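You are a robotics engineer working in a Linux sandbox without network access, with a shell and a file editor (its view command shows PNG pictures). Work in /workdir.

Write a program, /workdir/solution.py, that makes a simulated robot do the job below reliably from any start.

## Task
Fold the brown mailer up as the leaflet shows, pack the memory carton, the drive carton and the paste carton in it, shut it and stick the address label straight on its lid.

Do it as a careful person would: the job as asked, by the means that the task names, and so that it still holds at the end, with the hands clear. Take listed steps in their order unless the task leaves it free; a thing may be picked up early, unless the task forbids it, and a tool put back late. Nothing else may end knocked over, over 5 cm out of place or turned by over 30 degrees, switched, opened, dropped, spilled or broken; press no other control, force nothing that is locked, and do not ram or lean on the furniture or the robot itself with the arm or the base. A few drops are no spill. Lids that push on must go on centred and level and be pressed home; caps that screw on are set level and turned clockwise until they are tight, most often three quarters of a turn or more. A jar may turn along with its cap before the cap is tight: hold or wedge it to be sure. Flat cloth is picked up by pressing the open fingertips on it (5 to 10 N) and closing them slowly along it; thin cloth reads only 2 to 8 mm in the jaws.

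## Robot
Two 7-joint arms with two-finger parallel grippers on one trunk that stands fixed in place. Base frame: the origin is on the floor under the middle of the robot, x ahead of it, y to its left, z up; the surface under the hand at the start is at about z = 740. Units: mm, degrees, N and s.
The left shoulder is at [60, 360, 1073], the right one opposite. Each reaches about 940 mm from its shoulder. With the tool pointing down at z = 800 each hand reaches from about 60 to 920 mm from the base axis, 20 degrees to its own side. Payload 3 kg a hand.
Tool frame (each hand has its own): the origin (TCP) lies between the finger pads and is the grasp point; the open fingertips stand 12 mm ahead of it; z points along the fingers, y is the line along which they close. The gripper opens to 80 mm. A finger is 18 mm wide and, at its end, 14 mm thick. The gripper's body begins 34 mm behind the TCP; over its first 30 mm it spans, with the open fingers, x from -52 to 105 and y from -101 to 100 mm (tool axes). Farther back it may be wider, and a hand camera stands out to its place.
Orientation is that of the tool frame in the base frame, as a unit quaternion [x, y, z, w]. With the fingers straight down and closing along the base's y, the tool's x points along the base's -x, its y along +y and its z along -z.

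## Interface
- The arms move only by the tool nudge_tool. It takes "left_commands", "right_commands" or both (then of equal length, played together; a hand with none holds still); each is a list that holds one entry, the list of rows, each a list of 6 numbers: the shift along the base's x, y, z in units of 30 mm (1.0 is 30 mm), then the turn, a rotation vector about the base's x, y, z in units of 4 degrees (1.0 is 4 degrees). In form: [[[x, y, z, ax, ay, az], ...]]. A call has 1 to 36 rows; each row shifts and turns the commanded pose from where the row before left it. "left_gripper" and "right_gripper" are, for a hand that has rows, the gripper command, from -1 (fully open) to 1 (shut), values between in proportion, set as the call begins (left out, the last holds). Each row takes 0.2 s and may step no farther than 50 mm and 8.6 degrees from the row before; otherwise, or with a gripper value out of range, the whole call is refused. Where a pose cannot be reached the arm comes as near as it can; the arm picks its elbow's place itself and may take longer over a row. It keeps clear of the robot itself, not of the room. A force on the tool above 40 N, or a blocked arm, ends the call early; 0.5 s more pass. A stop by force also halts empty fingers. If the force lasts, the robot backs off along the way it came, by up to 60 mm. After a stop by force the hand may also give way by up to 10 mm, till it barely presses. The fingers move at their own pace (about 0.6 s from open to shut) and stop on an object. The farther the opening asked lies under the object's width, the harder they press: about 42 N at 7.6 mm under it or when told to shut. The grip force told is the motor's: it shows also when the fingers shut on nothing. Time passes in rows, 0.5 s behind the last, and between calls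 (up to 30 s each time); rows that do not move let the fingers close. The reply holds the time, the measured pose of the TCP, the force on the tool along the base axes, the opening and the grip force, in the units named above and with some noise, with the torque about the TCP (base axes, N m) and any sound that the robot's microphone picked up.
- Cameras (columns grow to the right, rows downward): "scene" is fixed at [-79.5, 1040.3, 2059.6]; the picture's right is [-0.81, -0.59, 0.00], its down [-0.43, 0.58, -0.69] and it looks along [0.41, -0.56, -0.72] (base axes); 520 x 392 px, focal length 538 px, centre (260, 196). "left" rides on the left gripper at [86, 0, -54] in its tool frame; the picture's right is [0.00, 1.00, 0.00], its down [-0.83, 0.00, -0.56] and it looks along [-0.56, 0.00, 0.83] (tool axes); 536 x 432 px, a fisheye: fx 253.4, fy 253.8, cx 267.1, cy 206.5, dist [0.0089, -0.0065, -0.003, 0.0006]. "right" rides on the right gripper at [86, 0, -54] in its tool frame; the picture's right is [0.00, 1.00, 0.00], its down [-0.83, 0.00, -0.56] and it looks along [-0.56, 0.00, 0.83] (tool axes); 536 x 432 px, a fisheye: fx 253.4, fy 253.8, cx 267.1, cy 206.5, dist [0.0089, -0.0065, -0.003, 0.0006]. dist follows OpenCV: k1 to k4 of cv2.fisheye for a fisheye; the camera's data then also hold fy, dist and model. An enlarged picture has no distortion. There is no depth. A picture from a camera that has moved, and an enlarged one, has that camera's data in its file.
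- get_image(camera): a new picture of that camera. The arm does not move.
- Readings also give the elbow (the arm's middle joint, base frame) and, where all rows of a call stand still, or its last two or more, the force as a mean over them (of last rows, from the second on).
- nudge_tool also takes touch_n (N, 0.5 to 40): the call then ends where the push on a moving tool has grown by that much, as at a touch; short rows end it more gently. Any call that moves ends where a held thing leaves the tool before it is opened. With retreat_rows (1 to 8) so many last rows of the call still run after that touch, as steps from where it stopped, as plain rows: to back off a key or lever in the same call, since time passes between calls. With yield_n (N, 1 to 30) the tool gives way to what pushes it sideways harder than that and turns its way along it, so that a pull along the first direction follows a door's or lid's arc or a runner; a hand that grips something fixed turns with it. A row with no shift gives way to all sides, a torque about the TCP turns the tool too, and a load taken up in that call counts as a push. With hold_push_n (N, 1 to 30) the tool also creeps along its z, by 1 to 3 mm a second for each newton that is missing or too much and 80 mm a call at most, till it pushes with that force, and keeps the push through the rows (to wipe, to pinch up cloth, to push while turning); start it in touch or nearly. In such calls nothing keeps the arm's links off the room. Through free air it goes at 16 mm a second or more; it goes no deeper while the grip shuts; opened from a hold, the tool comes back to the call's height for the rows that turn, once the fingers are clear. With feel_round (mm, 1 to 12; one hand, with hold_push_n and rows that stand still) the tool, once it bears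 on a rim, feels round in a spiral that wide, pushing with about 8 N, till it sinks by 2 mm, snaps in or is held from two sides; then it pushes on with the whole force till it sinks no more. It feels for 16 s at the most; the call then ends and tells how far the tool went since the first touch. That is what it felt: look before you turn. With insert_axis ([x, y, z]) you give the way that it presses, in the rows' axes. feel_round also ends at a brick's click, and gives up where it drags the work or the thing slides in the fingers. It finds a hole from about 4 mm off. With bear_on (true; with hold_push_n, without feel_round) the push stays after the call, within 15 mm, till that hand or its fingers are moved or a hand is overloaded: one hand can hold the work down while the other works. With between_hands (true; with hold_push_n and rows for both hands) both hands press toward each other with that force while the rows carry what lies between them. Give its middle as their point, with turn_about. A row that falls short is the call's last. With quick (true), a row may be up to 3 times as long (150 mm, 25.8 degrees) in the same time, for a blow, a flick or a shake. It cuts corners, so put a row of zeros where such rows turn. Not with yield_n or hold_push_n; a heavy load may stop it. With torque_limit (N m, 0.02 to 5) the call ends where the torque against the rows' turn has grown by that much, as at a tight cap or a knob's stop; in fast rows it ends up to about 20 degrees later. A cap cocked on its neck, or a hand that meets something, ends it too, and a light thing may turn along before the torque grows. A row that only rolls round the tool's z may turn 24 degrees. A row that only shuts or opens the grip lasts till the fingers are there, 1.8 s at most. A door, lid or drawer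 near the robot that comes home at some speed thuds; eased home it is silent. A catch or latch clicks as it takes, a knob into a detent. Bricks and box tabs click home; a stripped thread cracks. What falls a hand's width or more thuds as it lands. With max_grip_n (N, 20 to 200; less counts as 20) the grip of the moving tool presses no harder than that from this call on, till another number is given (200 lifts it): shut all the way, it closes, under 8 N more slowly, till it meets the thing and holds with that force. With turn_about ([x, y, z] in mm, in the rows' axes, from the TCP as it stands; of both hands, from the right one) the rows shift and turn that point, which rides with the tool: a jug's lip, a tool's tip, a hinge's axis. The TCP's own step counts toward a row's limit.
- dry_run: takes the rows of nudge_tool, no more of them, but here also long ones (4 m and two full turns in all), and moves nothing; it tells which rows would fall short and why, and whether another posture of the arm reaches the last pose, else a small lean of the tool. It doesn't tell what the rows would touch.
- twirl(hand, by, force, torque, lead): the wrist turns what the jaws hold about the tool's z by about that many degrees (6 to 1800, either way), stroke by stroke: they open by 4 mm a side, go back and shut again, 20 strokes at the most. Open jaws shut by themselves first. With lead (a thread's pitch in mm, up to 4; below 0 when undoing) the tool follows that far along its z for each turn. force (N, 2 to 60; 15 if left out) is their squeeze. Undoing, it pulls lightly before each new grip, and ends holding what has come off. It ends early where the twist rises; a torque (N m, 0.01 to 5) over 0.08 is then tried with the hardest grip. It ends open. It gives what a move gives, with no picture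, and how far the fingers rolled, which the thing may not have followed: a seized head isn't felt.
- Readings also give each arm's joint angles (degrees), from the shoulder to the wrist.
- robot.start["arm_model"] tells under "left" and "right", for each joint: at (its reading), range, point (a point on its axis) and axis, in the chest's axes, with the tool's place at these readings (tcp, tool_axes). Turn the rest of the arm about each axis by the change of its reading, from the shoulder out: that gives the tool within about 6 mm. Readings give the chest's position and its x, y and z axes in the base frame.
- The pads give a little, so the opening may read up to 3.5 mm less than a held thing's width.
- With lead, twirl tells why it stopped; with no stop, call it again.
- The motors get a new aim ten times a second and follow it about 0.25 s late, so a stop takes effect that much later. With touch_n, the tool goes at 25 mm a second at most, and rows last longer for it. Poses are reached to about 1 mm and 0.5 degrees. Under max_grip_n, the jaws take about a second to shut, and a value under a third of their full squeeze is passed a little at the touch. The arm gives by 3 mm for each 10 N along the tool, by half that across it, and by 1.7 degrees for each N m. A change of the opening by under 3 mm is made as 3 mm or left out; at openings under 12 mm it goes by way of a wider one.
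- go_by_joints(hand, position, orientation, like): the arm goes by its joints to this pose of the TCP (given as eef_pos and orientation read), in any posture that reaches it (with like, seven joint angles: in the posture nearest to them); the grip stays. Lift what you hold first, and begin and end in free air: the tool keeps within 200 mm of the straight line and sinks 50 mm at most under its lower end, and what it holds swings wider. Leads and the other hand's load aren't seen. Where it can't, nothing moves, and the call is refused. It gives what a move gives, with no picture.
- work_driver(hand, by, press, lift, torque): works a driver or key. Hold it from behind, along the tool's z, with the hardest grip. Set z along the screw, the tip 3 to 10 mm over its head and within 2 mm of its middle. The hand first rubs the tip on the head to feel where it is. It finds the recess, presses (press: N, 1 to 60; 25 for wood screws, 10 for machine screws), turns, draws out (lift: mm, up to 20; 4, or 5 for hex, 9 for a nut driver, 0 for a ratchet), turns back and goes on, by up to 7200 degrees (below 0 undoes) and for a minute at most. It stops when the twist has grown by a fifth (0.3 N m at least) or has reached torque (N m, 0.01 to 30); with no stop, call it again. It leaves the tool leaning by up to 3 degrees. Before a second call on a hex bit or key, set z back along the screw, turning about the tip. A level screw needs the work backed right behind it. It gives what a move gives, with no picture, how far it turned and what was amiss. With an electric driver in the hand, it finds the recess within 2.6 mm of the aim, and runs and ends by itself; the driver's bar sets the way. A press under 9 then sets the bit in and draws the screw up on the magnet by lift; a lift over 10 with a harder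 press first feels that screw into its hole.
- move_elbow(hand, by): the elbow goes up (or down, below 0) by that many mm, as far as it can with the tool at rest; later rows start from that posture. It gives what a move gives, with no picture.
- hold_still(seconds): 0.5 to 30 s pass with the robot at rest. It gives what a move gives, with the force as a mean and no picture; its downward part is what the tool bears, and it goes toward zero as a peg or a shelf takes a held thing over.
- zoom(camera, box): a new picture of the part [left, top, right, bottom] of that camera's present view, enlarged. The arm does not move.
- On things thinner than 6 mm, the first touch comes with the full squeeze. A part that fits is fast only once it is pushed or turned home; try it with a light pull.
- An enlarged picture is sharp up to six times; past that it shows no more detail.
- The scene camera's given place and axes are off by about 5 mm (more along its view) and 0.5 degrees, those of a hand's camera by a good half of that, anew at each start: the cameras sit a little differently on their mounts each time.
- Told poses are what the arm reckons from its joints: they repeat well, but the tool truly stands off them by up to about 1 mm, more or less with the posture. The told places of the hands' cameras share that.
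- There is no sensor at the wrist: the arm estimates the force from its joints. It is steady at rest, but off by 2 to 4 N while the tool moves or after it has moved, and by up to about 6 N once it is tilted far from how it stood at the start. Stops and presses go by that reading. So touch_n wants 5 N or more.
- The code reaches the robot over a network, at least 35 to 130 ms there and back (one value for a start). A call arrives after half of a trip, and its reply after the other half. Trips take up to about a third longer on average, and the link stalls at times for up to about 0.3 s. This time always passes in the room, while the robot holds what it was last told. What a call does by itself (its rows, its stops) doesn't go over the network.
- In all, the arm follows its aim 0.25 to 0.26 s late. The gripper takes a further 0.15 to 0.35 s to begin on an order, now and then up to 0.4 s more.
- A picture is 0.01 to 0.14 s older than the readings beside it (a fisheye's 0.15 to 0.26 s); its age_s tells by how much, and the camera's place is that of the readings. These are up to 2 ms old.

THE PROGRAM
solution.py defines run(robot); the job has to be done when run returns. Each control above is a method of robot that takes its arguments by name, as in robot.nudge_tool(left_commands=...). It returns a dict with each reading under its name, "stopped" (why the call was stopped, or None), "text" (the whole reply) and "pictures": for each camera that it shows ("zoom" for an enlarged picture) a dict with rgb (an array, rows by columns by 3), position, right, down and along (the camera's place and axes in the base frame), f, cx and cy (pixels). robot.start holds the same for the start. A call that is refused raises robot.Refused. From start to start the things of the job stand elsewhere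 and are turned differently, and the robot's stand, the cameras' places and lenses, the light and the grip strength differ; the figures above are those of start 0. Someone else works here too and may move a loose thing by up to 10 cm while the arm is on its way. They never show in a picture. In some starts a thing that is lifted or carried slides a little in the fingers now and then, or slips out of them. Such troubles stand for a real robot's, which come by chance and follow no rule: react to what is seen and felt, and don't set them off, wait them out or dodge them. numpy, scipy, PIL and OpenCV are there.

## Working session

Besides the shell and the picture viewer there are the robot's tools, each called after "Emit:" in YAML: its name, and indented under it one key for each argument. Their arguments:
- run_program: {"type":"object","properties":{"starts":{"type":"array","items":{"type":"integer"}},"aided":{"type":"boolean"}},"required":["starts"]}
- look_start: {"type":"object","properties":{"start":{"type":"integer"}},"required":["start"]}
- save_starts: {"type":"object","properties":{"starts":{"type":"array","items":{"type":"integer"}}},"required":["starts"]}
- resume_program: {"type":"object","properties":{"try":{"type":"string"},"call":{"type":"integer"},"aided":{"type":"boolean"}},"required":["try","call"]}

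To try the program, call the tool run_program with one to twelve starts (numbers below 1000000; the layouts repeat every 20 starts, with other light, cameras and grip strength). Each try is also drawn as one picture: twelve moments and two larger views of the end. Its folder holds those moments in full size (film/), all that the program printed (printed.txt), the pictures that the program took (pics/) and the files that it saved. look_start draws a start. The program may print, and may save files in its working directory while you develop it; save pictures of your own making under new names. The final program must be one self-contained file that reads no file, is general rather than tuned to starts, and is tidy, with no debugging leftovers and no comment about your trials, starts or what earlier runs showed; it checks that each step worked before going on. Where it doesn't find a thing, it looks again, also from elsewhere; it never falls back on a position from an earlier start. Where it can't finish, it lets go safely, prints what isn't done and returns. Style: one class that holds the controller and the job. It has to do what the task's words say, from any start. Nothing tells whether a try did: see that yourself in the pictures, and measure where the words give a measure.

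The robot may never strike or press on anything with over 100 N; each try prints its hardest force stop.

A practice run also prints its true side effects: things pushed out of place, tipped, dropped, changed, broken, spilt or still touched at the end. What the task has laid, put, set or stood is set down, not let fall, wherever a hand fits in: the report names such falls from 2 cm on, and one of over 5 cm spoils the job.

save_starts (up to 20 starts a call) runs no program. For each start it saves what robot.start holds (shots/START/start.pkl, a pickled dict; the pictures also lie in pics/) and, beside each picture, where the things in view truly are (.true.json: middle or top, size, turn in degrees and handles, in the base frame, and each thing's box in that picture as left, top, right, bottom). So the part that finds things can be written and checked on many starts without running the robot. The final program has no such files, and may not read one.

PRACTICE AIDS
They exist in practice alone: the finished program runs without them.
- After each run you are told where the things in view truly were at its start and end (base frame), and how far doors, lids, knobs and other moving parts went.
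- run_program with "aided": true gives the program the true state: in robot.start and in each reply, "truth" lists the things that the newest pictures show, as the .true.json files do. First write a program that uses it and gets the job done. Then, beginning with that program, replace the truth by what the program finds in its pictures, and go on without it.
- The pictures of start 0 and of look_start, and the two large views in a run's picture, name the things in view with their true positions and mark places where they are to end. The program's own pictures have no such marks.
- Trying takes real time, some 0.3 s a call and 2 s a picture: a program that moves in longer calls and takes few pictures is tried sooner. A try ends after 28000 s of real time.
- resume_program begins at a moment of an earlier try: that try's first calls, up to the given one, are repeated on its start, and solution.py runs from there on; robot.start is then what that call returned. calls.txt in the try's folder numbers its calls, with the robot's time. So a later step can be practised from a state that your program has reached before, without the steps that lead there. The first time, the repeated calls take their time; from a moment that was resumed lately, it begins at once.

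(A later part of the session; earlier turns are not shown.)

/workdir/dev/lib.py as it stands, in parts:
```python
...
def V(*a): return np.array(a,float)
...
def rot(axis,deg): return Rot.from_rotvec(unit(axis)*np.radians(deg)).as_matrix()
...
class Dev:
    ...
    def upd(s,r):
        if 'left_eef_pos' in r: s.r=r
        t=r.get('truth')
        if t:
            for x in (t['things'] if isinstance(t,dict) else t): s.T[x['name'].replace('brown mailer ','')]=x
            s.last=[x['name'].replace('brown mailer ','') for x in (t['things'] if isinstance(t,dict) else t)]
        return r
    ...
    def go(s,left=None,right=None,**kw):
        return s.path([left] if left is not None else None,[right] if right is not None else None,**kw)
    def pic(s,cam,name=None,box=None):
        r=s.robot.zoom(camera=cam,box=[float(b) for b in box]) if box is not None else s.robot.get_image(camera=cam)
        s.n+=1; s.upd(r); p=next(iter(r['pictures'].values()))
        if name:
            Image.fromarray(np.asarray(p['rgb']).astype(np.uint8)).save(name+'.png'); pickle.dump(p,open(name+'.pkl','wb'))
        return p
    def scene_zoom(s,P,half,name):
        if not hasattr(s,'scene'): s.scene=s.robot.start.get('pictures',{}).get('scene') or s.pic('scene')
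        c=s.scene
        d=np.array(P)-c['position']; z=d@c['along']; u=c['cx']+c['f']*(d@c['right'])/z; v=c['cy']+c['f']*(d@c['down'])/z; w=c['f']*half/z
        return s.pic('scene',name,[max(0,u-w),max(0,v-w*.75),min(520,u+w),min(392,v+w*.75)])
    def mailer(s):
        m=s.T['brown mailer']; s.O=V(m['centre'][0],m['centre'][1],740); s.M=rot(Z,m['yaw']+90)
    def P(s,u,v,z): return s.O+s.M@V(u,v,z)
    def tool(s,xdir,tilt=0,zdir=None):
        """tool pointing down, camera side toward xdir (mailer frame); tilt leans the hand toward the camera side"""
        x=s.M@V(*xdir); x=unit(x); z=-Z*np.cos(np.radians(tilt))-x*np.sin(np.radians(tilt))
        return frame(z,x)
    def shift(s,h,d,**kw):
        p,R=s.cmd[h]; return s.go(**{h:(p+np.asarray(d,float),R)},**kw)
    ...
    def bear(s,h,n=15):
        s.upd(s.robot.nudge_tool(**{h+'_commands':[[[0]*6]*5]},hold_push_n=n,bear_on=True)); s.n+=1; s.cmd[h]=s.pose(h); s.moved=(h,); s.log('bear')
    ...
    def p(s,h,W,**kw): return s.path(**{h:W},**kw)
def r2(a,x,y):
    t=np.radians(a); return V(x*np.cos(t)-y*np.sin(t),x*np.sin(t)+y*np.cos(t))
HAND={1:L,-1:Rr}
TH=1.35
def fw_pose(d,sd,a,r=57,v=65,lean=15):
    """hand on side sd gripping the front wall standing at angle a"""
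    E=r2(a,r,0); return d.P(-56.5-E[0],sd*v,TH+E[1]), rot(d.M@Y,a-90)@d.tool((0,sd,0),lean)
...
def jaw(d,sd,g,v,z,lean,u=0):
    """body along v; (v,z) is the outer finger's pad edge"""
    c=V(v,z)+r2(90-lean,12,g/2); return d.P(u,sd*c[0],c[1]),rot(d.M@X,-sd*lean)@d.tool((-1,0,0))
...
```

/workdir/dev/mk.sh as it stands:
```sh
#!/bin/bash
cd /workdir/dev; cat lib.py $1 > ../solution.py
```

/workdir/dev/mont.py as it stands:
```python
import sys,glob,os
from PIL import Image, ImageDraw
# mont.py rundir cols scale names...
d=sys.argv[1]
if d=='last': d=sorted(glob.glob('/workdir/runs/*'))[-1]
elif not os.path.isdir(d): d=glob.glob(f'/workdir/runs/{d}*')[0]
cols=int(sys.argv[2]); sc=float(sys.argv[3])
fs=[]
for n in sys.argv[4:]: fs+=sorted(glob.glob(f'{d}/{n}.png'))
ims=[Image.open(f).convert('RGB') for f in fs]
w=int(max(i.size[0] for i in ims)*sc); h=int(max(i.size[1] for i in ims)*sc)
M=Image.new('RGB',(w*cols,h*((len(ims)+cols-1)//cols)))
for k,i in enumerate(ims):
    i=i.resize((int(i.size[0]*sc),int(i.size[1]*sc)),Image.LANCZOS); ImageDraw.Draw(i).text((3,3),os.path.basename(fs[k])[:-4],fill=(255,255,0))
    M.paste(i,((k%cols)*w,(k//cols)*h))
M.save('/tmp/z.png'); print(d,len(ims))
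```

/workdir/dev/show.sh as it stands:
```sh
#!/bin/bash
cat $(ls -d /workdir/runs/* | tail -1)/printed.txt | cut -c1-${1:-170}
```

Emit:
resume_program:
  try: "019_start14"
  call: 42
  aided: true

```text
start 14: the program ran to its end; ended at 148 s after 27 calls; force stops 0; side effects: none; picture: runs/020_start14/film.png
truly, at the start (base frame, mm): brown mailer middle [451.0, 35.0, 741.0], turned -82.0 degrees; memory carton middle [798.0, -246.0, 748.0], turned 85.0 degrees; brown mailer inside top [455.0, 36.0, 743.0], turned -82.0 degrees; drive carton middle [484.0, -247.0, 748.0], turned 158.0 degrees; paste carton middle [646.0, -228.0, 748.0], turned -40.0 degrees; address label middle [600.0, 312.0, 815.0], turned -72.0 degrees; brown mailer right inner wall middle [481.0, -169.0, 741.0], turned to 0.0 degrees (shut 90.0, open 0.0); brown mailer left lid wing middle [613.0, 172.0, 741.0], turned to 0.0 degrees (shut 90.0, open 0.0); brown mailer left back ear middle [522.0, 167.0, 741.0], turned to 0.0 degrees (shut 90.0, open 0.0); label feeder middle [639.0, 325.0, 777.0], turned -72.0 degrees; brown mailer right wall top middle [475.0, -133.0, 741.0], turned to 0.0 degrees (shut 90.0, open 0.0); brown mailer lid middle [629.0, 61.0, 741.0], turned to -0.0 degrees (shut 90.0, open 0.0); brown mailer back wall middle [541.0, 48.0, 741.0], turned to -0.0 degrees (shut 90.0, open 0.0); brown mailer tuck flap middle [713.0, 73.0, 741.0], turned to -0.0 degrees (shut 90.0, open 0.0); brown mailer right outer wall middle [470.0, -96.0, 741.0], turned to -0.0 degrees (shut 90.0, open 0.0); brown mailer left outer wall middle [432.0, 166.0, 741.0], turned to -0.0 degrees (shut 90.0, open 0.0)
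truly, at the end (base frame, mm): brown mailer middle [511.0, 48.0, 742.0], turned -77.0 degrees; brown mailer inside top [515.0, 49.0, 743.0], turned -77.0 degrees; drive carton middle [484.0, -247.0, 748.0], turned 158.0 degrees; address label middle [600.0, 312.0, 815.0], turned -72.0 degrees; brown mailer right front ear middle [483.0, -82.0, 774.0], turned to -0.7 degrees (shut 90.0, open 0.0); brown mailer left wall top middle [489.0, 140.0, 810.0], turned to 78.8 degrees (shut 90.0, open 0.0); brown mailer front wall middle [456.0, 35.0, 775.0], turned to 90.0 degrees (shut 90.0, open 0.0); brown mailer left inner wall middle [490.0, 137.0, 777.0], turned to 100.5 degrees (shut 90.0, open 0.0); brown mailer left outer wall middle [488.0, 144.0, 776.0], turned to 89.7 degrees (shut 90.0, open 0.0); brown mailer right outer wall middle [541.0, -81.0, 742.0], turned to 0.4 degrees (shut 90.0, open 0.0); brown mailer left front ear middle [459.0, 133.0, 774.0], turned to 89.5 degrees (shut 90.0, open 0.0); brown mailer right wall top middle [549.0, -118.0, 742.0], turned to 0.0 degrees (shut 90.0, open 0.0); brown mailer left back ear middle [570.0, 185.0, 742.0], turned to 1.1 degrees (shut 90.0, open 0.0); brown mailer right inner wall middle [558.0, -153.0, 742.0], turned to -0.0 degrees (shut 90.0, open 0.0); brown mailer right back ear middle [625.0, -49.0, 742.0], turned to 0.9 degrees (shut 90.0, open 0.0); brown mailer back wall middle [599.0, 68.0, 741.0], turned to -0.0 degrees (shut 90.0, open 0.0)
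truly, parts that move: brown mailer right inner wall turns from 90 (shut) to 0 (open) degrees: 0 at the start, 0 to 0 on the way, -0 at the end; brown mailer left lid wing turns from 90 (shut) to 0 (open) degrees: 0 at the start, 0 to 0 on the way, 0 at the end; brown mailer left back ear turns from 90 (shut) to 0 (open) degrees: 0 at the start, 0 to 1.1 on the way, 1.1 at the end; brown mailer right wall top turns from 90 (shut) to 0 (open) degrees: 0 at the start, 0 to 0 on the way, 0 at the end; brown mailer lid turns from 90 (shut) to 0 (open) degrees: -0 at the start, -0 to -0 on the way, -0 at the end; brown mailer back wall turns from 90 (shut) to 0 (open) degrees: -0 at the start, -0 to 0.1 on the way, -0 at the end; brown mailer tuck flap turns from 90 (shut) to 0 (open) degrees: -0 at the start, -0 to -0 on the way, -0 at the end; brown mailer right outer wall turns from 90 (shut) to 0 (open) degrees: -0 at the start, -0 to 0.8 on the way, 0.4 at the end
[1] fork t112 l(-0.9,189.3,57.0) F(-1,1,-1) w21 FW=90 LFE=75 LIW=7 LOW=3 LWT=49 | M [511, 47, 742] -77 t0  
[2] grasp t113 l(-0.9,189.0,57.0) F(-0,0,-1) w3 FW=90 LFE=75 LIW=10 LOW=3 LWT=55 | M [511, 48, 742] -77 t0  
[3] carry(35, 86) t115 l(-0.5,159.1,98.2) F(1,2,0) w3 FW=89 LFE=84 LIW=4 LOW=33 LWT=48 | M [511, 48, 743] -77 t1  
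[4] carry(70, 103) t117 l(-0.4,108.6,123.0) F(-1,3,-0) w3 FW=90 LFE=88 LIW=2 LOW=70 LWT=31 | M [511, 48, 742] -77 t1  
[5] carry(91, 110) t119 l(-0.0,77.8,124.6) F(-1,3,0) w3 FW=90 LFE=90 LOW=90 LWT=20 | M [511, 48, 742] -77 t1  
[8] back t125 l(-0.8,148.1,112.7) F(-1,0,-1) w3 FW=90 LFE=87 LIW=2 LOW=52 LWT=27 | M [511, 48, 742] -77 t0  
[9] open t127 l(-0.7,148.2,112.5) F(-1,0,-0) w58 FW=90 LFE=86 LIW=4 LOW=48 LWT=34 | M [511, 48, 742] -77 t0  
[10] rest t128 l(-0.2,155.6,160.6) F(0,1,-0) w58 FW=90 LFE=86 LIW=4 LOW=47 LWT=34 | M [511, 48, 742] -77 t0  
[12] s1 t132 l(-0.8,137.1,66.4) F(-1,-0,4) w58 FW=90 LFE=88 LIW=11 LOW=62 LWT=76 | M [511, 48, 742] -77 t0  
[13] s2 t134 l(-0.0,92.3,73.5) F(-1,2,2) w58 FW=90 LFE=90 LIW=11 LOW=90 LWT=71 | M [511, 47, 742] -77 t0  
[14] s3 t135 l(-0.2,80.7,73.4) F(-0,2,1) w58 FW=90 LFE=90 LIW=12 LOW=90 LWT=78 | M [511, 48, 742] -77 t0  
[16] s4 t136 l(-0.3,84.9,64.1) F(1,2,1) w40 FW=90 LFE=90 LIW=18 LOW=90 LWT=99 | M [511, 48, 741] -77 t0  
[17] s5 t137 l(-0.0,81.2,51.4) F(0,1,6) w40 FW=90 LFE=90 LIW=34 LOW=90 LWT=100 | M [510, 48, 741] -77 t0  
[18] s6 t138 l(-0.3,88.4,47.3) F(-2,1,1) w24 FW=90 LFE=90 LIW=57 LOW=90 LWT=99 | M [510, 48, 742] -77 t0  
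[20] pinch t141 l(0.7,94.8,49.1) F(1,3,6) w9 FW=90 LFE=90 LIW=108 LOW=90 LWT=72 | M [511, 47, 742] -77 t0  
[22] open t144 l(1.0,94.8,49.2) F(-1,2,-2) w50 FW=90 LFE=90 LIW=101 LOW=90 LWT=79 | M [511, 48, 742] -77 t0  
[23] openH t146 r(-56.8,-64.4,58.8) F(-1,0,-1) w50 FW=90 LFE=90 LIW=100 LOW=90 LWT=79 | M [511, 48, 742] -77 t0  
[24] up t147 l(-0.5,94.6,135.7) F(1,2,1) w50 FW=90 LFE=90 LIW=100 LOW=90 LWT=79 | M [511, 48, 742] -77 t0
```

```bash
cd /workdir; dev/show.sh 190; python3 dev/mont.py last 3 0.8 'a?'
```

```text
[1] fork t112 l(-0.9,189.3,57.0) F(-1,1,-1) w21 FW=90 LFE=75 LIW=7 LOW=3 LWT=49 | M [511, 47, 742] -77 t0  
[2] grasp t113 l(-0.9,189.0,57.0) F(-0,0,-1) w3 FW=90 LFE=75 LIW=10 LOW=3 LWT=55 | M [511, 48, 742] -77 t0  
[3] carry(35, 86) t115 l(-0.5,159.1,98.2) F(1,2,0) w3 FW=89 LFE=84 LIW=4 LOW=33 LWT=48 | M [511, 48, 743] -77 t1  
[4] carry(70, 103) t117 l(-0.4,108.6,123.0) F(-1,3,-0) w3 FW=90 LFE=88 LIW=2 LOW=70 LWT=31 | M [511, 48, 742] -77 t1  
[5] carry(91, 110) t119 l(-0.0,77.8,124.6) F(-1,3,0) w3 FW=90 LFE=90 LOW=90 LWT=20 | M [511, 48, 742] -77 t1  
[8] back t125 l(-0.8,148.1,112.7) F(-1,0,-1) w3 FW=90 LFE=87 LIW=2 LOW=52 LWT=27 | M [511, 48, 742] -77 t0  
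[9] open t127 l(-0.7,148.2,112.5) F(-1,0,-0) w58 FW=90 LFE=86 LIW=4 LOW=48 LWT=34 | M [511, 48, 742] -77 t0  
[10] rest t128 l(-0.2,155.6,160.6) F(0,1,-0) w58 FW=90 LFE=86 LIW=4 LOW=47 LWT=34 | M [511, 48, 742] -77 t0  
[12] s1 t132 l(-0.8,137.1,66.4) F(-1,-0,4) w58 FW=90 LFE=88 LIW=11 LOW=62 LWT=76 | M [511, 48, 742] -77 t0  
[13] s2 t134 l(-0.0,92.3,73.5) F(-1,2,2) w58 FW=90 LFE=90 LIW=11 LOW=90 LWT=71 | M [511, 47, 742] -77 t0  
[14] s3 t135 l(-0.2,80.7,73.4) F(-0,2,1) w58 FW=90 LFE=90 LIW=12 LOW=90 LWT=78 | M [511, 48, 742] -77 t0  
[16] s4 t136 l(-0.3,84.9,64.1) F(1,2,1) w40 FW=90 LFE=90 LIW=18 LOW=90 LWT=99 | M [511, 48, 741] -77 t0  
[17] s5 t137 l(-0.0,81.2,51.4) F(0,1,6) w40 FW=90 LFE=90 LIW=34 LOW=90 LWT=100 | M [510, 48, 741] -77 t0  
[18] s6 t138 l(-0.3,88.4,47.3) F(-2,1,1) w24 FW=90 LFE=90 LIW=57 LOW=90 LWT=99 | M [510, 48, 742] -77 t0  
[20] pinch t141 l(0.7,94.8,49.1) F(1,3,6) w9 FW=90 LFE=90 LIW=108 LOW=90 LWT=72 | M [511, 47, 742] -77 t0  
[22] open t144 l(1.0,94.8,49.2) F(-1,2,-2) w50 FW=90 LFE=90 LIW=101 LOW=90 LWT=79 | M [511, 48, 742] -77 t0  
[23] openH t146 r(-56.8,-64.4,58.8) F(-1,0,-1) w50 FW=90 LFE=90 LIW=100 LOW=90 LWT=79 | M [511, 48, 742] -77 t0  
[24] up t147 l(-0.5,94.6,135.7) F(1,2,1) w50 FW=90 LFE=90 LIW=100 LOW=90 LWT=79 | M [511, 48, 742] -77 t0  
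/workdir/runs/020_start14 6
```

View /tmp/z.png

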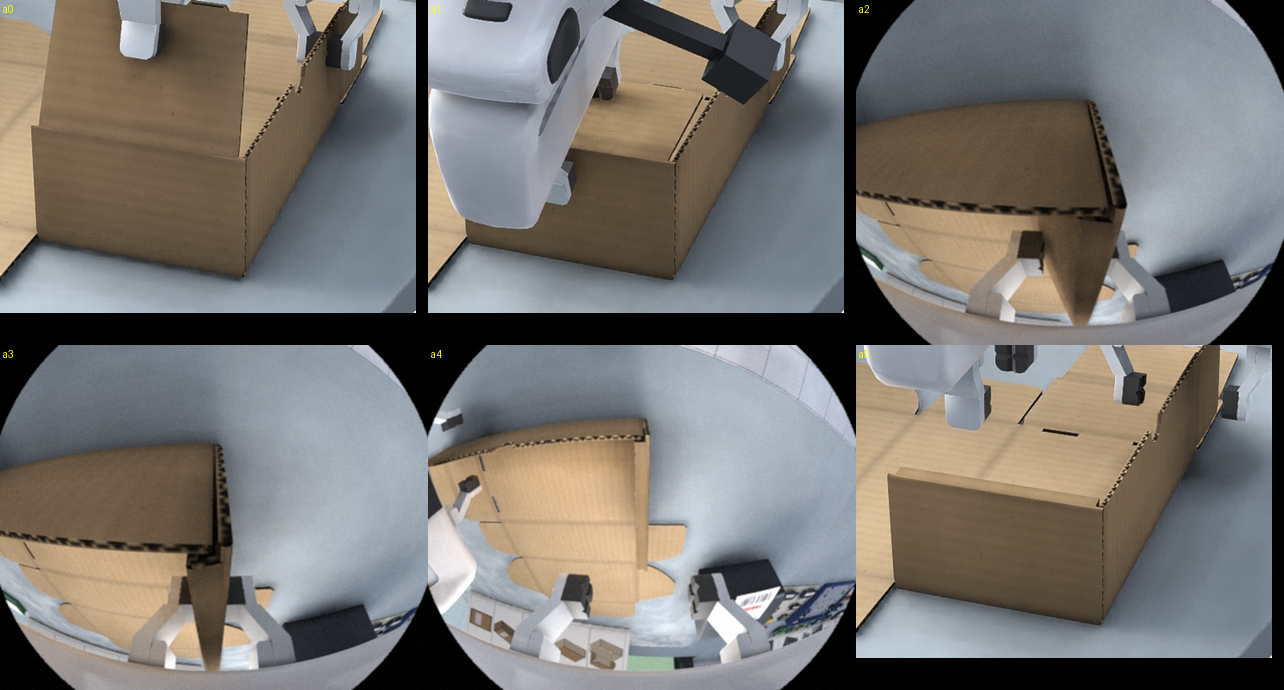

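```bash
cd /workdir; cat runs/020_start14/calls.txt | tail -30; ls runs/020_start14 runs/020_start14/pics | head -50
```

```text
40 107.5 s nudge_tool
41 109.1 s nudge_tool
42 110.5 s nudge_tool
43 111.8 s nudge_tool
44 113.4 s nudge_tool
45 115.2 s nudge_tool
46 117.3 s nudge_tool
47 118.6 s nudge_tool
48 123.2 s hold_still
49 123.2 s get_image
50 123.3 s zoom
51 125.2 s nudge_tool
52 127.2 s nudge_tool
53 128.1 s nudge_tool
54 130.3 s nudge_tool
55 132.0 s nudge_tool
56 133.8 s nudge_tool
57 134.9 s nudge_tool
58 134.9 s zoom
59 136.1 s nudge_tool
60 137.0 s nudge_tool
61 138.5 s nudge_tool
62 138.6 s get_image
63 141.2 s nudge_tool
64 141.3 s get_image
65 143.8 s nudge_tool
66 146.0 s nudge_tool
67 147.4 s nudge_tool
68 147.4 s get_image
69 147.7 s zoom
runs/020_start14:
a0.pkl
a0.png
a1.pkl
a1.png
a2.pkl
a2.png
a3.pkl
a3.png
a4.pkl
a4.png
a5.pkl
a5.png
calls.txt
film
film.png
pics
printed.txt
solution.py

runs/020_start14/pics:
069_scene.json
069_scene.png
070_zoom.json
070_zoom.png
079_zoom.json
079_zoom.png
084_left.json
084_left.png
086_left.json
086_left.png
091_left.json
091_left.png
092_zoom.json
092_zoom.png
```

```bash
cd /workdir; cat >> dev/lib.py <<'E'
def hold_iw(d,sd,a,b,rho):
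    c=V(98,TH)+r2(a,68.3,0)+r2(a+(b-a)*.75,6.8,0)+r2(b,rho,0)
    return d.P(0,sd*c[0],c[1]),rot(d.M@X,-sd*(90-b))@d.tool((-1,0,0))
E
cat > dev/e13.py <<'E'
def run(robot):
    d=Dev(robot); d.mailer(); sd=1; W,H=HAND[sd],HAND[-sd]
    J=lambda *a:jaw(d,sd,*a)
    d.p(H,[fw_pose(d,-sd,a) for a in (83,77)],tag='lean')
    d.p(W,[J(58,240,120,35),J(58,215,50,45)],step=30)
    d.p(W,[J(58,150,38,45),J(58,124,44,42),J(58,112,49,30),J(58,104,52,20)],step=12,tag='s3')
    d.p(W,[J(40,103,48,10),J(40,101,38,3)],grip={W:40},step=8,tag='s5')
    d.p(W,[J(24,101,35,0)],grip={W:24},step=8,tag='s6')
    d.p(W,[J(10,99.6,34,0)]*4,grip={W:0},tag='pinch'); print([k for k in d.r]); print(d.r['text'][-300:])
    d.pic(W,'a0'); d.scene_zoom(d.P(-20,70,50),90,'a1')
    d.p(W,[J(10,99.6,34,0)]*4,grip={W:16},tag='open16')
    d.p(H,[fw_pose(d,-sd,a) for a in (80,83,86,88,90)],step=3,tag='up')
    d.p(W,[J(10,99.6,34,0)]*4,grip={W:0},tag='pinch')
    d.p(W,[d.cmd[W]]*4,grip={W:30},tag='open')
    d.p(W,[J(0,94.6,85,0)],tag='up')
    d.p(W,[J(0,94.6,75,0)]*3,grip={W:0})
    d.p(W,[J(0,94.6,66,0)],step=3,tag='press')
    d.pic(W,'a2')
    d.p(W,[J(0,94.6,95,0)],step=10,tag='off')
E
dev/mk.sh e13.py
```

```text
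(no output)
```

Emit:
resume_program:
  try: "020_start14"
  call: 53
  aided: true

```text
start 14: the program ran to its end; ended at 152 s after 18 calls; force stops 0; side effects: parcel front is still touched; picture: runs/021_start14/film.png
truly, at the start (base frame, mm): brown mailer middle [451.0, 35.0, 741.0], turned -82.0 degrees; memory carton middle [798.0, -246.0, 748.0], turned 85.0 degrees; brown mailer inside top [455.0, 36.0, 743.0], turned -82.0 degrees; drive carton middle [484.0, -247.0, 748.0], turned 158.0 degrees; paste carton middle [646.0, -228.0, 748.0], turned -40.0 degrees; address label middle [600.0, 312.0, 815.0], turned -72.0 degrees; brown mailer right inner wall middle [481.0, -169.0, 741.0], turned to 0.0 degrees (shut 90.0, open 0.0); brown mailer left lid wing middle [613.0, 172.0, 741.0], turned to 0.0 degrees (shut 90.0, open 0.0); brown mailer left back ear middle [522.0, 167.0, 741.0], turned to 0.0 degrees (shut 90.0, open 0.0); label feeder middle [639.0, 325.0, 777.0], turned -72.0 degrees; brown mailer right wall top middle [475.0, -133.0, 741.0], turned to 0.0 degrees (shut 90.0, open 0.0); brown mailer lid middle [629.0, 61.0, 741.0], turned to -0.0 degrees (shut 90.0, open 0.0); brown mailer back wall middle [541.0, 48.0, 741.0], turned to -0.0 degrees (shut 90.0, open 0.0); brown mailer tuck flap middle [713.0, 73.0, 741.0], turned to -0.0 degrees (shut 90.0, open 0.0); brown mailer right outer wall middle [470.0, -96.0, 741.0], turned to -0.0 degrees (shut 90.0, open 0.0); brown mailer left outer wall middle [432.0, 166.0, 741.0], turned to -0.0 degrees (shut 90.0, open 0.0)
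truly, at the end (base frame, mm): brown mailer middle [511.0, 47.0, 742.0], turned -77.0 degrees; memory carton middle [798.0, -246.0, 748.0], turned 85.0 degrees; brown mailer inside top [515.0, 48.0, 743.0], turned -77.0 degrees; drive carton middle [484.0, -247.0, 748.0], turned 158.0 degrees; paste carton middle [646.0, -228.0, 748.0], turned -40.0 degrees; address label middle [600.0, 312.0, 815.0], turned -72.0 degrees; brown mailer left inner wall middle [485.0, 162.0, 805.0], turned to 72.2 degrees (shut 90.0, open 0.0); brown mailer right front ear middle [483.0, -83.0, 774.0], turned to -0.7 degrees (shut 90.0, open 0.0); brown mailer front wall middle [456.0, 35.0, 775.0], turned to 89.7 degrees (shut 90.0, open 0.0); brown mailer left wall top middle [478.0, 192.0, 791.0], turned to 45.4 degrees (shut 90.0, open 0.0); brown mailer left front ear middle [459.0, 135.0, 774.0], turned to 85.5 degrees (shut 90.0, open 0.0); brown mailer left outer wall middle [484.0, 168.0, 764.0], turned to 41.9 degrees (shut 90.0, open 0.0); brown mailer right outer wall middle [541.0, -82.0, 742.0], turned to 0.4 degrees (shut 90.0, open 0.0); brown mailer right wall top middle [549.0, -118.0, 742.0], turned to 0.0 degrees (shut 90.0, open 0.0); brown mailer left back ear middle [572.0, 184.0, 742.0], turned to 1.1 degrees (shut 90.0, open 0.0); brown mailer right inner wall middle [557.0, -154.0, 742.0], turned to -0.0 degrees (shut 90.0, open 0.0)
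truly, parts that move: brown mailer right inner wall turns from 90 (shut) to 0 (open) degrees: 0 at the start, 0 to 0 on the way, -0 at the end; brown mailer left lid wing turns from 90 (shut) to 0 (open) degrees: 0 at the start, 0 to 0 on the way, 0 at the end; brown mailer left back ear turns from 90 (shut) to 0 (open) degrees: 0 at the start, 0 to 1.1 on the way, 1.1 at the end; brown mailer right wall top turns from 90 (shut) to 0 (open) degrees: 0 at the start, 0 to 0 on the way, 0 at the end; brown mailer lid turns from 90 (shut) to 0 (open) degrees: -0 at the start, -0 to -0 on the way, -0 at the end; brown mailer back wall turns from 90 (shut) to 0 (open) degrees: -0 at the start, -0.4 to 1.5 on the way, 0 at the end; brown mailer tuck flap turns from 90 (shut) to 0 (open) degrees: -0 at the start, -0 to -0 on the way, -0 at the end; brown mailer right outer wall turns from 90 (shut) to 0 (open) degrees: -0 at the start, -0 to 0.8 on the way, 0.4 at the end
[1] lean t129 r(-68.6,-65.2,57.3) F(-1,-2,2) w3 FW=77 LFE=75 LIW=4 LOW=47 LWT=34 | M [512, 47, 742] -77 t0  
[3] s3 t135 l(-0.3,80.4,73.8) F(-0,2,-0) w58 FW=77 LFE=97 LIW=18 LOW=89 LWT=74 | M [512, 47, 742] -77 t0  
[4] s5 t136 l(-0.1,80.7,52.2) F(1,2,2) w40 FW=77 LFE=91 LIW=75 LOW=89 LWT=62 | M [512, 47, 741] -77 t0  
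[5] s6 t137 l(0.0,86.7,50.5) F(1,-3,6) w25 FW=77 LFE=89 LIW=100 LOW=89 LWT=56 | M [512, 46, 741] -77 t0  
[6] pinch t138 l(-0.5,94.7,47.3) F(-2,5,6) w8 FW=78 LFE=90 LIW=123 LOW=90 LWT=56 | M [511, 47, 742] -77 t0  
['stopped', 'text', 'time', 'left_eef_pos', 'left_orientation', 'left_contact_force', 'left_mean force', 'left_wrist_torque', 'left_grip_width', 'left_finger_force', 'left_joint angles', 'left_elbow', 'right_eef_pos', 'right_orientation', 'right_contact_force', 'right_mean force', 'right_wrist_torque', 'right_grip_width', 'right_finger_force', 'right_joint angles', 'right_elbow', "left joints allow a turn about the tool's z of", 'chest position', 'chest axes', 'stops so far', 'truth', 'pictures']
 angles: [12.8, 27.3, 20.4, 142.2, -17.2, -4.8, -57.5]
right_elbow: [262.0, -285.0, 1317.9]
left joints allow a turn about the tool's z of: [290.0, -120.0]
chest position: [-0.0, -0.1, 1072.9]
chest axes: [[1.0, 0.0, 0.0002], [0.0, 1.0, 0.0], [-0.0002, 0.0, 1.0]]
stops so far: 1, the hardest at 46 N
[10] open16 t141 l(-0.9,92.5,48.9) F(-3,-2,4) w17 FW=78 LFE=90 LIW=121 LOW=90 LWT=44 | M [510, 49, 742] -77 t0  
[11] up t142 r(-58.3,-64.3,60.9) F(-9,-0,6) w5 FW=79 LFE=90 LIW=120 LOW=90 LWT=48 | M [515, 51, 743] -75 t1  
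[12] pinch t145 l(0.9,96.9,48.1) F(4,6,2) w9 FW=80 LFE=90 LIW=123 LOW=90 LWT=56 | M [516, 51, 743] -75 t1  
[13] open t147 l(1.8,97.3,48.1) F(-1,1,0) w30 FW=89 LFE=90 LIW=108 LOW=89 LWT=58 | M [512, 48, 742] -77 t0  
[14] up t148 l(-0.4,93.9,96.8) F(-0,1,-1) w30 FW=90 LFE=86 LIW=72 LOW=51 LWT=44 | M [512, 47, 741] -77 t0  
[16] press t151 l(-0.4,93.7,83.4) F(-4,4,14) w0 FW=90 LFE=87 LIW=76 LOW=42 LWT=46 | M [511, 47, 741] -77 t0  
[18] off t152 l(-0.7,94.4,107.2) F(1,1,-1) w0 FW=90 LFE=86 LIW=72 LOW=42 LWT=45 | M [511, 47, 741] -77 t0
```

```bash
cd /workdir; python3 dev/mont.py last 3 0.8 'a?'
```

```text
/workdir/runs/021_start14 3
```

View /tmp/z.png

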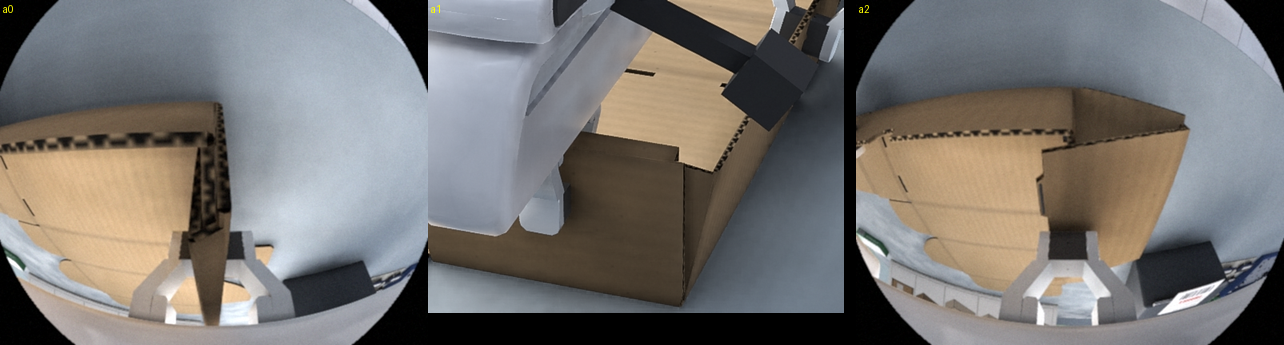

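```bash
cd /workdir; cat dev/vis.py | head -60; cat > dev/maps.py <<'E'
import pickle,json,numpy as np,cv2,sys
from PIL import Image,ImageDraw
def proj(c,P):
    d=P-np.array(c['position']); x=d@np.array(c['right']); y=d@np.array(c['down']); z=d@np.array(c['along'])
    if c.get('dist') is not None and len(c.get('dist',[])):
        r=np.hypot(x,y)+1e-9; t=np.arctan2(r,z); k=c['dist']; td=t*(1+k[0]*t**2+k[1]*t**4+k[2]*t**6+k[3]*t**8)
        return c['cx']+c['f']*td*x/r, c['cy']+c['fy']*td*y/r
    return c['cx']+c['f']*x/z,c['cy']+c['f']*y/z
S=[int(a) for a in sys.argv[2:]]; cam=sys.argv[1]
sc=2.6; W,H=int(1200/sc),int(900/sc)
M=Image.new('RGB',(W*3,H*((len(S)+2)//3)))
for k,s in enumerate(S):
    st=pickle.load(open(f'/workdir/shots/{s}/start.pkl','rb'))
    ys,xs=np.meshgrid(650-np.arange(W)*sc,1100-np.arange(H)*sc)
    P=np.stack([xs,ys,np.full_like(xs,740)],-1)
    def warp(n):
        c=st['pictures'][n]; u,v=proj(c,P)
        return cv2.remap(np.asarray(c['rgb']).astype(np.uint8),u.astype(np.float32),v.astype(np.float32),cv2.INTER_LINEAR)
    im=warp(cam) if cam!='hands' else np.where((ys>0)[...,None],warp('left'),warp('right'))
    im=Image.fromarray(im); d=ImageDraw.Draw(im)
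    for x in range(200,1101,100): d.text((0,(1100-x)/sc-5),str(x),fill=(255,255,0))
    for y in range(-500,601,200): d.text(((650-y)/sc-8,H-12),str(y),fill=(255,255,0))
    d.text((W//2,2),str(s),fill=(255,0,0))
    M.paste(im,((k%3)*W,(k//3)*H))
M.save('/tmp/z.png')
E
python3 dev/maps.py scene 0 1 2 3 4 5 6 7 8 9 10 11
```

```text
import numpy as np, pickle, cv2
from PIL import Image
def project(p,P):
    d=np.asarray(P,float)-np.array(p['position']); x=d@np.array(p['right']); y=d@np.array(p['down']); z=d@np.array(p['along'])
    if p.get('model')=='fisheye':
        r=np.hypot(x,y)+1e-9; t=np.arctan2(r,z); k=p['dist']; t2=t*t
        td=t*(1+t2*(k[0]+t2*(k[1]+t2*(k[2]+t2*k[3]))))
        return p['cx']+p['f']*td*x/r, p['cy']+p['fy']*td*y/r
    return p['cx']+p['f']*x/z, p['cy']+p.get('fy',p['f'])*y/z
def ortho(p,O,A,B,ra,rb,res):
    a=np.arange(ra[0],ra[1],res); b=np.arange(rb[0],rb[1],res)
    P=O+a[None,:,None]*A+b[:,None,None]*B
    u,v=project(p,P)
    return cv2.remap(np.asarray(p['rgb']).astype(np.uint8),(u-.5).astype(np.float32),(v-.5).astype(np.float32),cv2.INTER_LINEAR)
```

View /tmp/z.png

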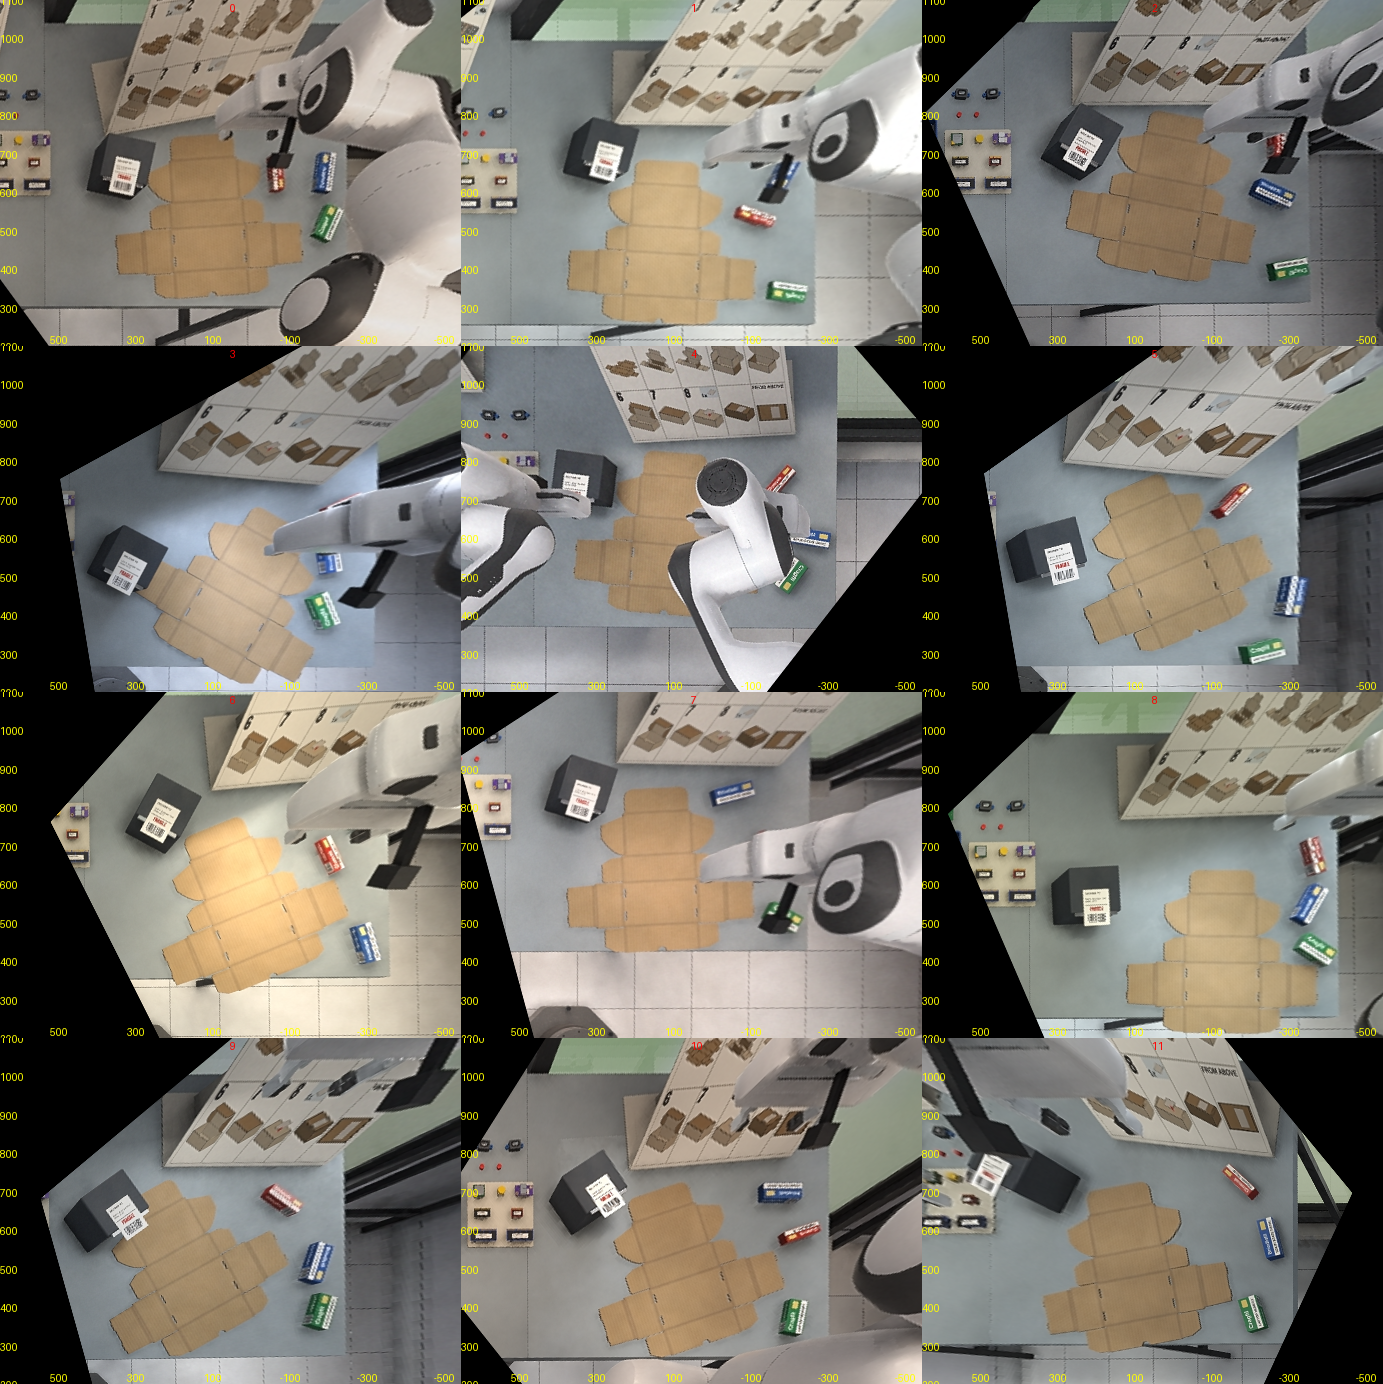

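```bash
cd /workdir; python3 - <<'E'
import re
s=open('dev/lib.py').read()
s=s.replace("""    def P(s,u,v,z)""","""    def flat(s):
        N={'brown mailer':(0,0),'lid':(179.5,0),'tuck flap':(265,0),'left inner wall':(0,206.7),'right inner wall':(0,-206.7),'left outer wall':(0,132),'right outer wall':(0,-132),'back wall':(90.5,0),'left wall top':(0,169.7),'right wall top':(0,-169.7)}
        k=[n for n in N if n in s.T]; a=np.array([complex(*N[n]) for n in k]); b=np.array([complex(*s.T[n]['centre'][:2]) for n in k])
        r=np.sum((b-b.mean())*np.conj(a-a.mean())); r/=abs(r); o=b.mean()-r*a.mean()
        s.O=V(o.real,o.imag,740); s.M=rot(Z,np.degrees(np.angle(r))); print('flat',s.O,np.degrees(np.angle(r)))
    def wait(s,t): s.upd(s.robot.hold_still(seconds=t)); s.n+=1
    def P(s,u,v,z)""")
open('dev/lib.py','w').write(s)
E
cat > dev/steps.py <<'E'
def lid_arc(d,a,depth,below,v=-126):
    E=r2(a,218.2-56.5-depth,-TH); lean=np.interp(a,[8,40],[0,12])
    R=d.tool((0,-1,0),lean); tip=d.P(56.5+E[0]+14,v,TH+E[1]-below)
    return tip-12*R[:,2],R
def back_wall(d):
    H,W=L,Rr; RH=d.tool((-1,0,0),12)
    d.go(**{H:(d.P(-28,10,90),RH),W:(d.P(245,-126,90),d.tool((0,-1,0)))},grip={W:0,H:66},step=48,turn=8.5)
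    d.go(**{H:(d.P(-28,10,18),RH),W:(d.P(245,-126,17),d.tool((0,-1,0)))},step=25); d.bear(H,25)
    d.p(W,[lid_arc(d,0,-6,.2),lid_arc(d,0,3.5,.2)],step=4,tag='press')
    for A in ((2,4,6,8,10),(14,18,22,26,30),range(35,61,5),range(65,106,5)):
        d.p(W,[lid_arc(d,a,3.5,np.interp(a,[45,90],[0,12])) for a in A],step=15,tag=f'a{A[-1]}')
    d.wait(3)
    d.p(W,[lid_arc(d,a,0,12) for a in range(95,44,-10)],step=35,tag='rest')
    RH=d.tool((0,1,0))
    d.shift(H,V(0,0,25))
    d.p(H,[(d.P(-20,192,70),RH),(d.P(0,192,17),RH)],step=40,turn=8.5); d.bear(H,30)
    d.p(W,[lid_arc(d,a,0,12) for a in range(50,136,5)],step=20,tag='over')
    d.wait(5)
    d.p(W,[lid_arc(d,a,0,12) for a in range(125,64,-10)],step=35,tag='rest')
def front_wall(d):
    H,W=L,Rr; RW=d.tool((0,-1,0)); v=60
    def fw(a,r,below=0):
        E=r2(a,r,-TH); return d.P(-56.5-E[0]-14,v,TH+E[1]+12-below),RW
    d.p(W,[(d.P(140,-200,170),RW),(d.P(-120,-200,150),RW),(d.P(-150,v,100),RW),(d.P(-150,v,17),RW)],step=48,turn=8.5)
    d.p(W,[fw(0,75,.2),fw(0,66,.2)],step=4,tag='press')
    for A in ((4,8,12,16,20),range(25,91,5),range(95,134,5)):
        d.p(W,[fw(a,np.interp(a,[0,70,100],[66,66.5,60])) for a in A],step=8,tag=f'a{A[-1]}')
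    d.p(W,[fw(134,60)],step=3,tag='134')
    d.wait(5)
    d.p(W,[fw(a,60) for a in (120,100,80,65)]+[fw(65,90)],step=25,tag='rest')
def grab_front(d,sd):
    H=HAND[sd]
    d.p(H,[fw_pose(d,sd,80,115)],grip={H:44},step=45,turn=8.5)
    d.p(H,[fw_pose(d,sd,80)],step=25)
    d.p(H,[fw_pose(d,sd,80)],grip={H:0})
    d.p(H,[fw_pose(d,sd,a) for a in (85,90)],tag='upright')
def ears(d,sd):
    W=HAND[sd]; RW=d.tool((-1,0,0))
    def front(e,z=45,rho=30):
        t=np.radians(e); o=TH+9*abs(np.cos(t))+15*abs(np.sin(t))
        return d.P(-56.5+rho*np.sin(t)-o*np.cos(t),sd*(95+rho*np.cos(t)+o*np.sin(t)),z+12),RW
    def back(e,out=0,up=0):
        t=np.radians(e); yaw=min(max(e,0),90); k=np.radians(e-yaw)
        o=TH+16*abs(np.cos(k))+9*abs(np.sin(k)); rho=np.interp(e,[40,90],[40,30])+out
        u0=np.interp(e,[-20,0,20,60,90,130],[70,66,58,58,66,72])
        R=d.tool((-np.sin(np.radians(yaw)),sd*np.cos(np.radians(yaw)),0),np.interp(e,[25,80],[28,0]))
        tip=d.P(u0-rho*np.sin(t)+o*np.cos(t),sd*(95+rho*np.cos(t)+o*np.sin(t)),np.interp(e,[40,90],[34,42])+up)
        return tip-12*R[:,2],R
    d.p(W,[back(-15,55,50),back(-15,30),back(-15)],grip={W:0},step=40,turn=8.5,tag='behind')
    for A in ((0,10,20,30),(40,50,60),(70,80,90),(100,110,120,132)):
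        d.p(W,[back(e) for e in A],step=15,turn=8.5,tag=f'b{A[-1]}')
    d.wait(4)
    d.p(W,[back(110),back(90),(d.P(25,sd*135,54),RW),(d.P(10,sd*150,112),RW)],step=30,tag='rest')
    d.p(W,[front(-20,100),front(-20)],step=35)
    d.p(W,[front(e) for e in range(0,131,13)],step=20,tag='ear130')
    d.wait(4)
    d.p(W,[front(110),front(90),front(60),front(50),front(50,100)],step=30,tag='rest')
E
cat > dev/e14.py <<'E'
def run(robot):
    d=Dev(robot); d.flat()
    back_wall(d); front_wall(d)
    d.shift(L,V(0,0,80),step=40); d.mailer(); grab_front(d,-1)
    ears(d,1)
    d.scene_zoom(d.P(0,0,60),200,'a0')
E
cat > dev/mk.sh <<'E'
#!/bin/bash
cd /workdir/dev; cat lib.py steps.py $1 > ../solution.py
E
dev/mk.sh e14.py
```

```text
(no output)
```

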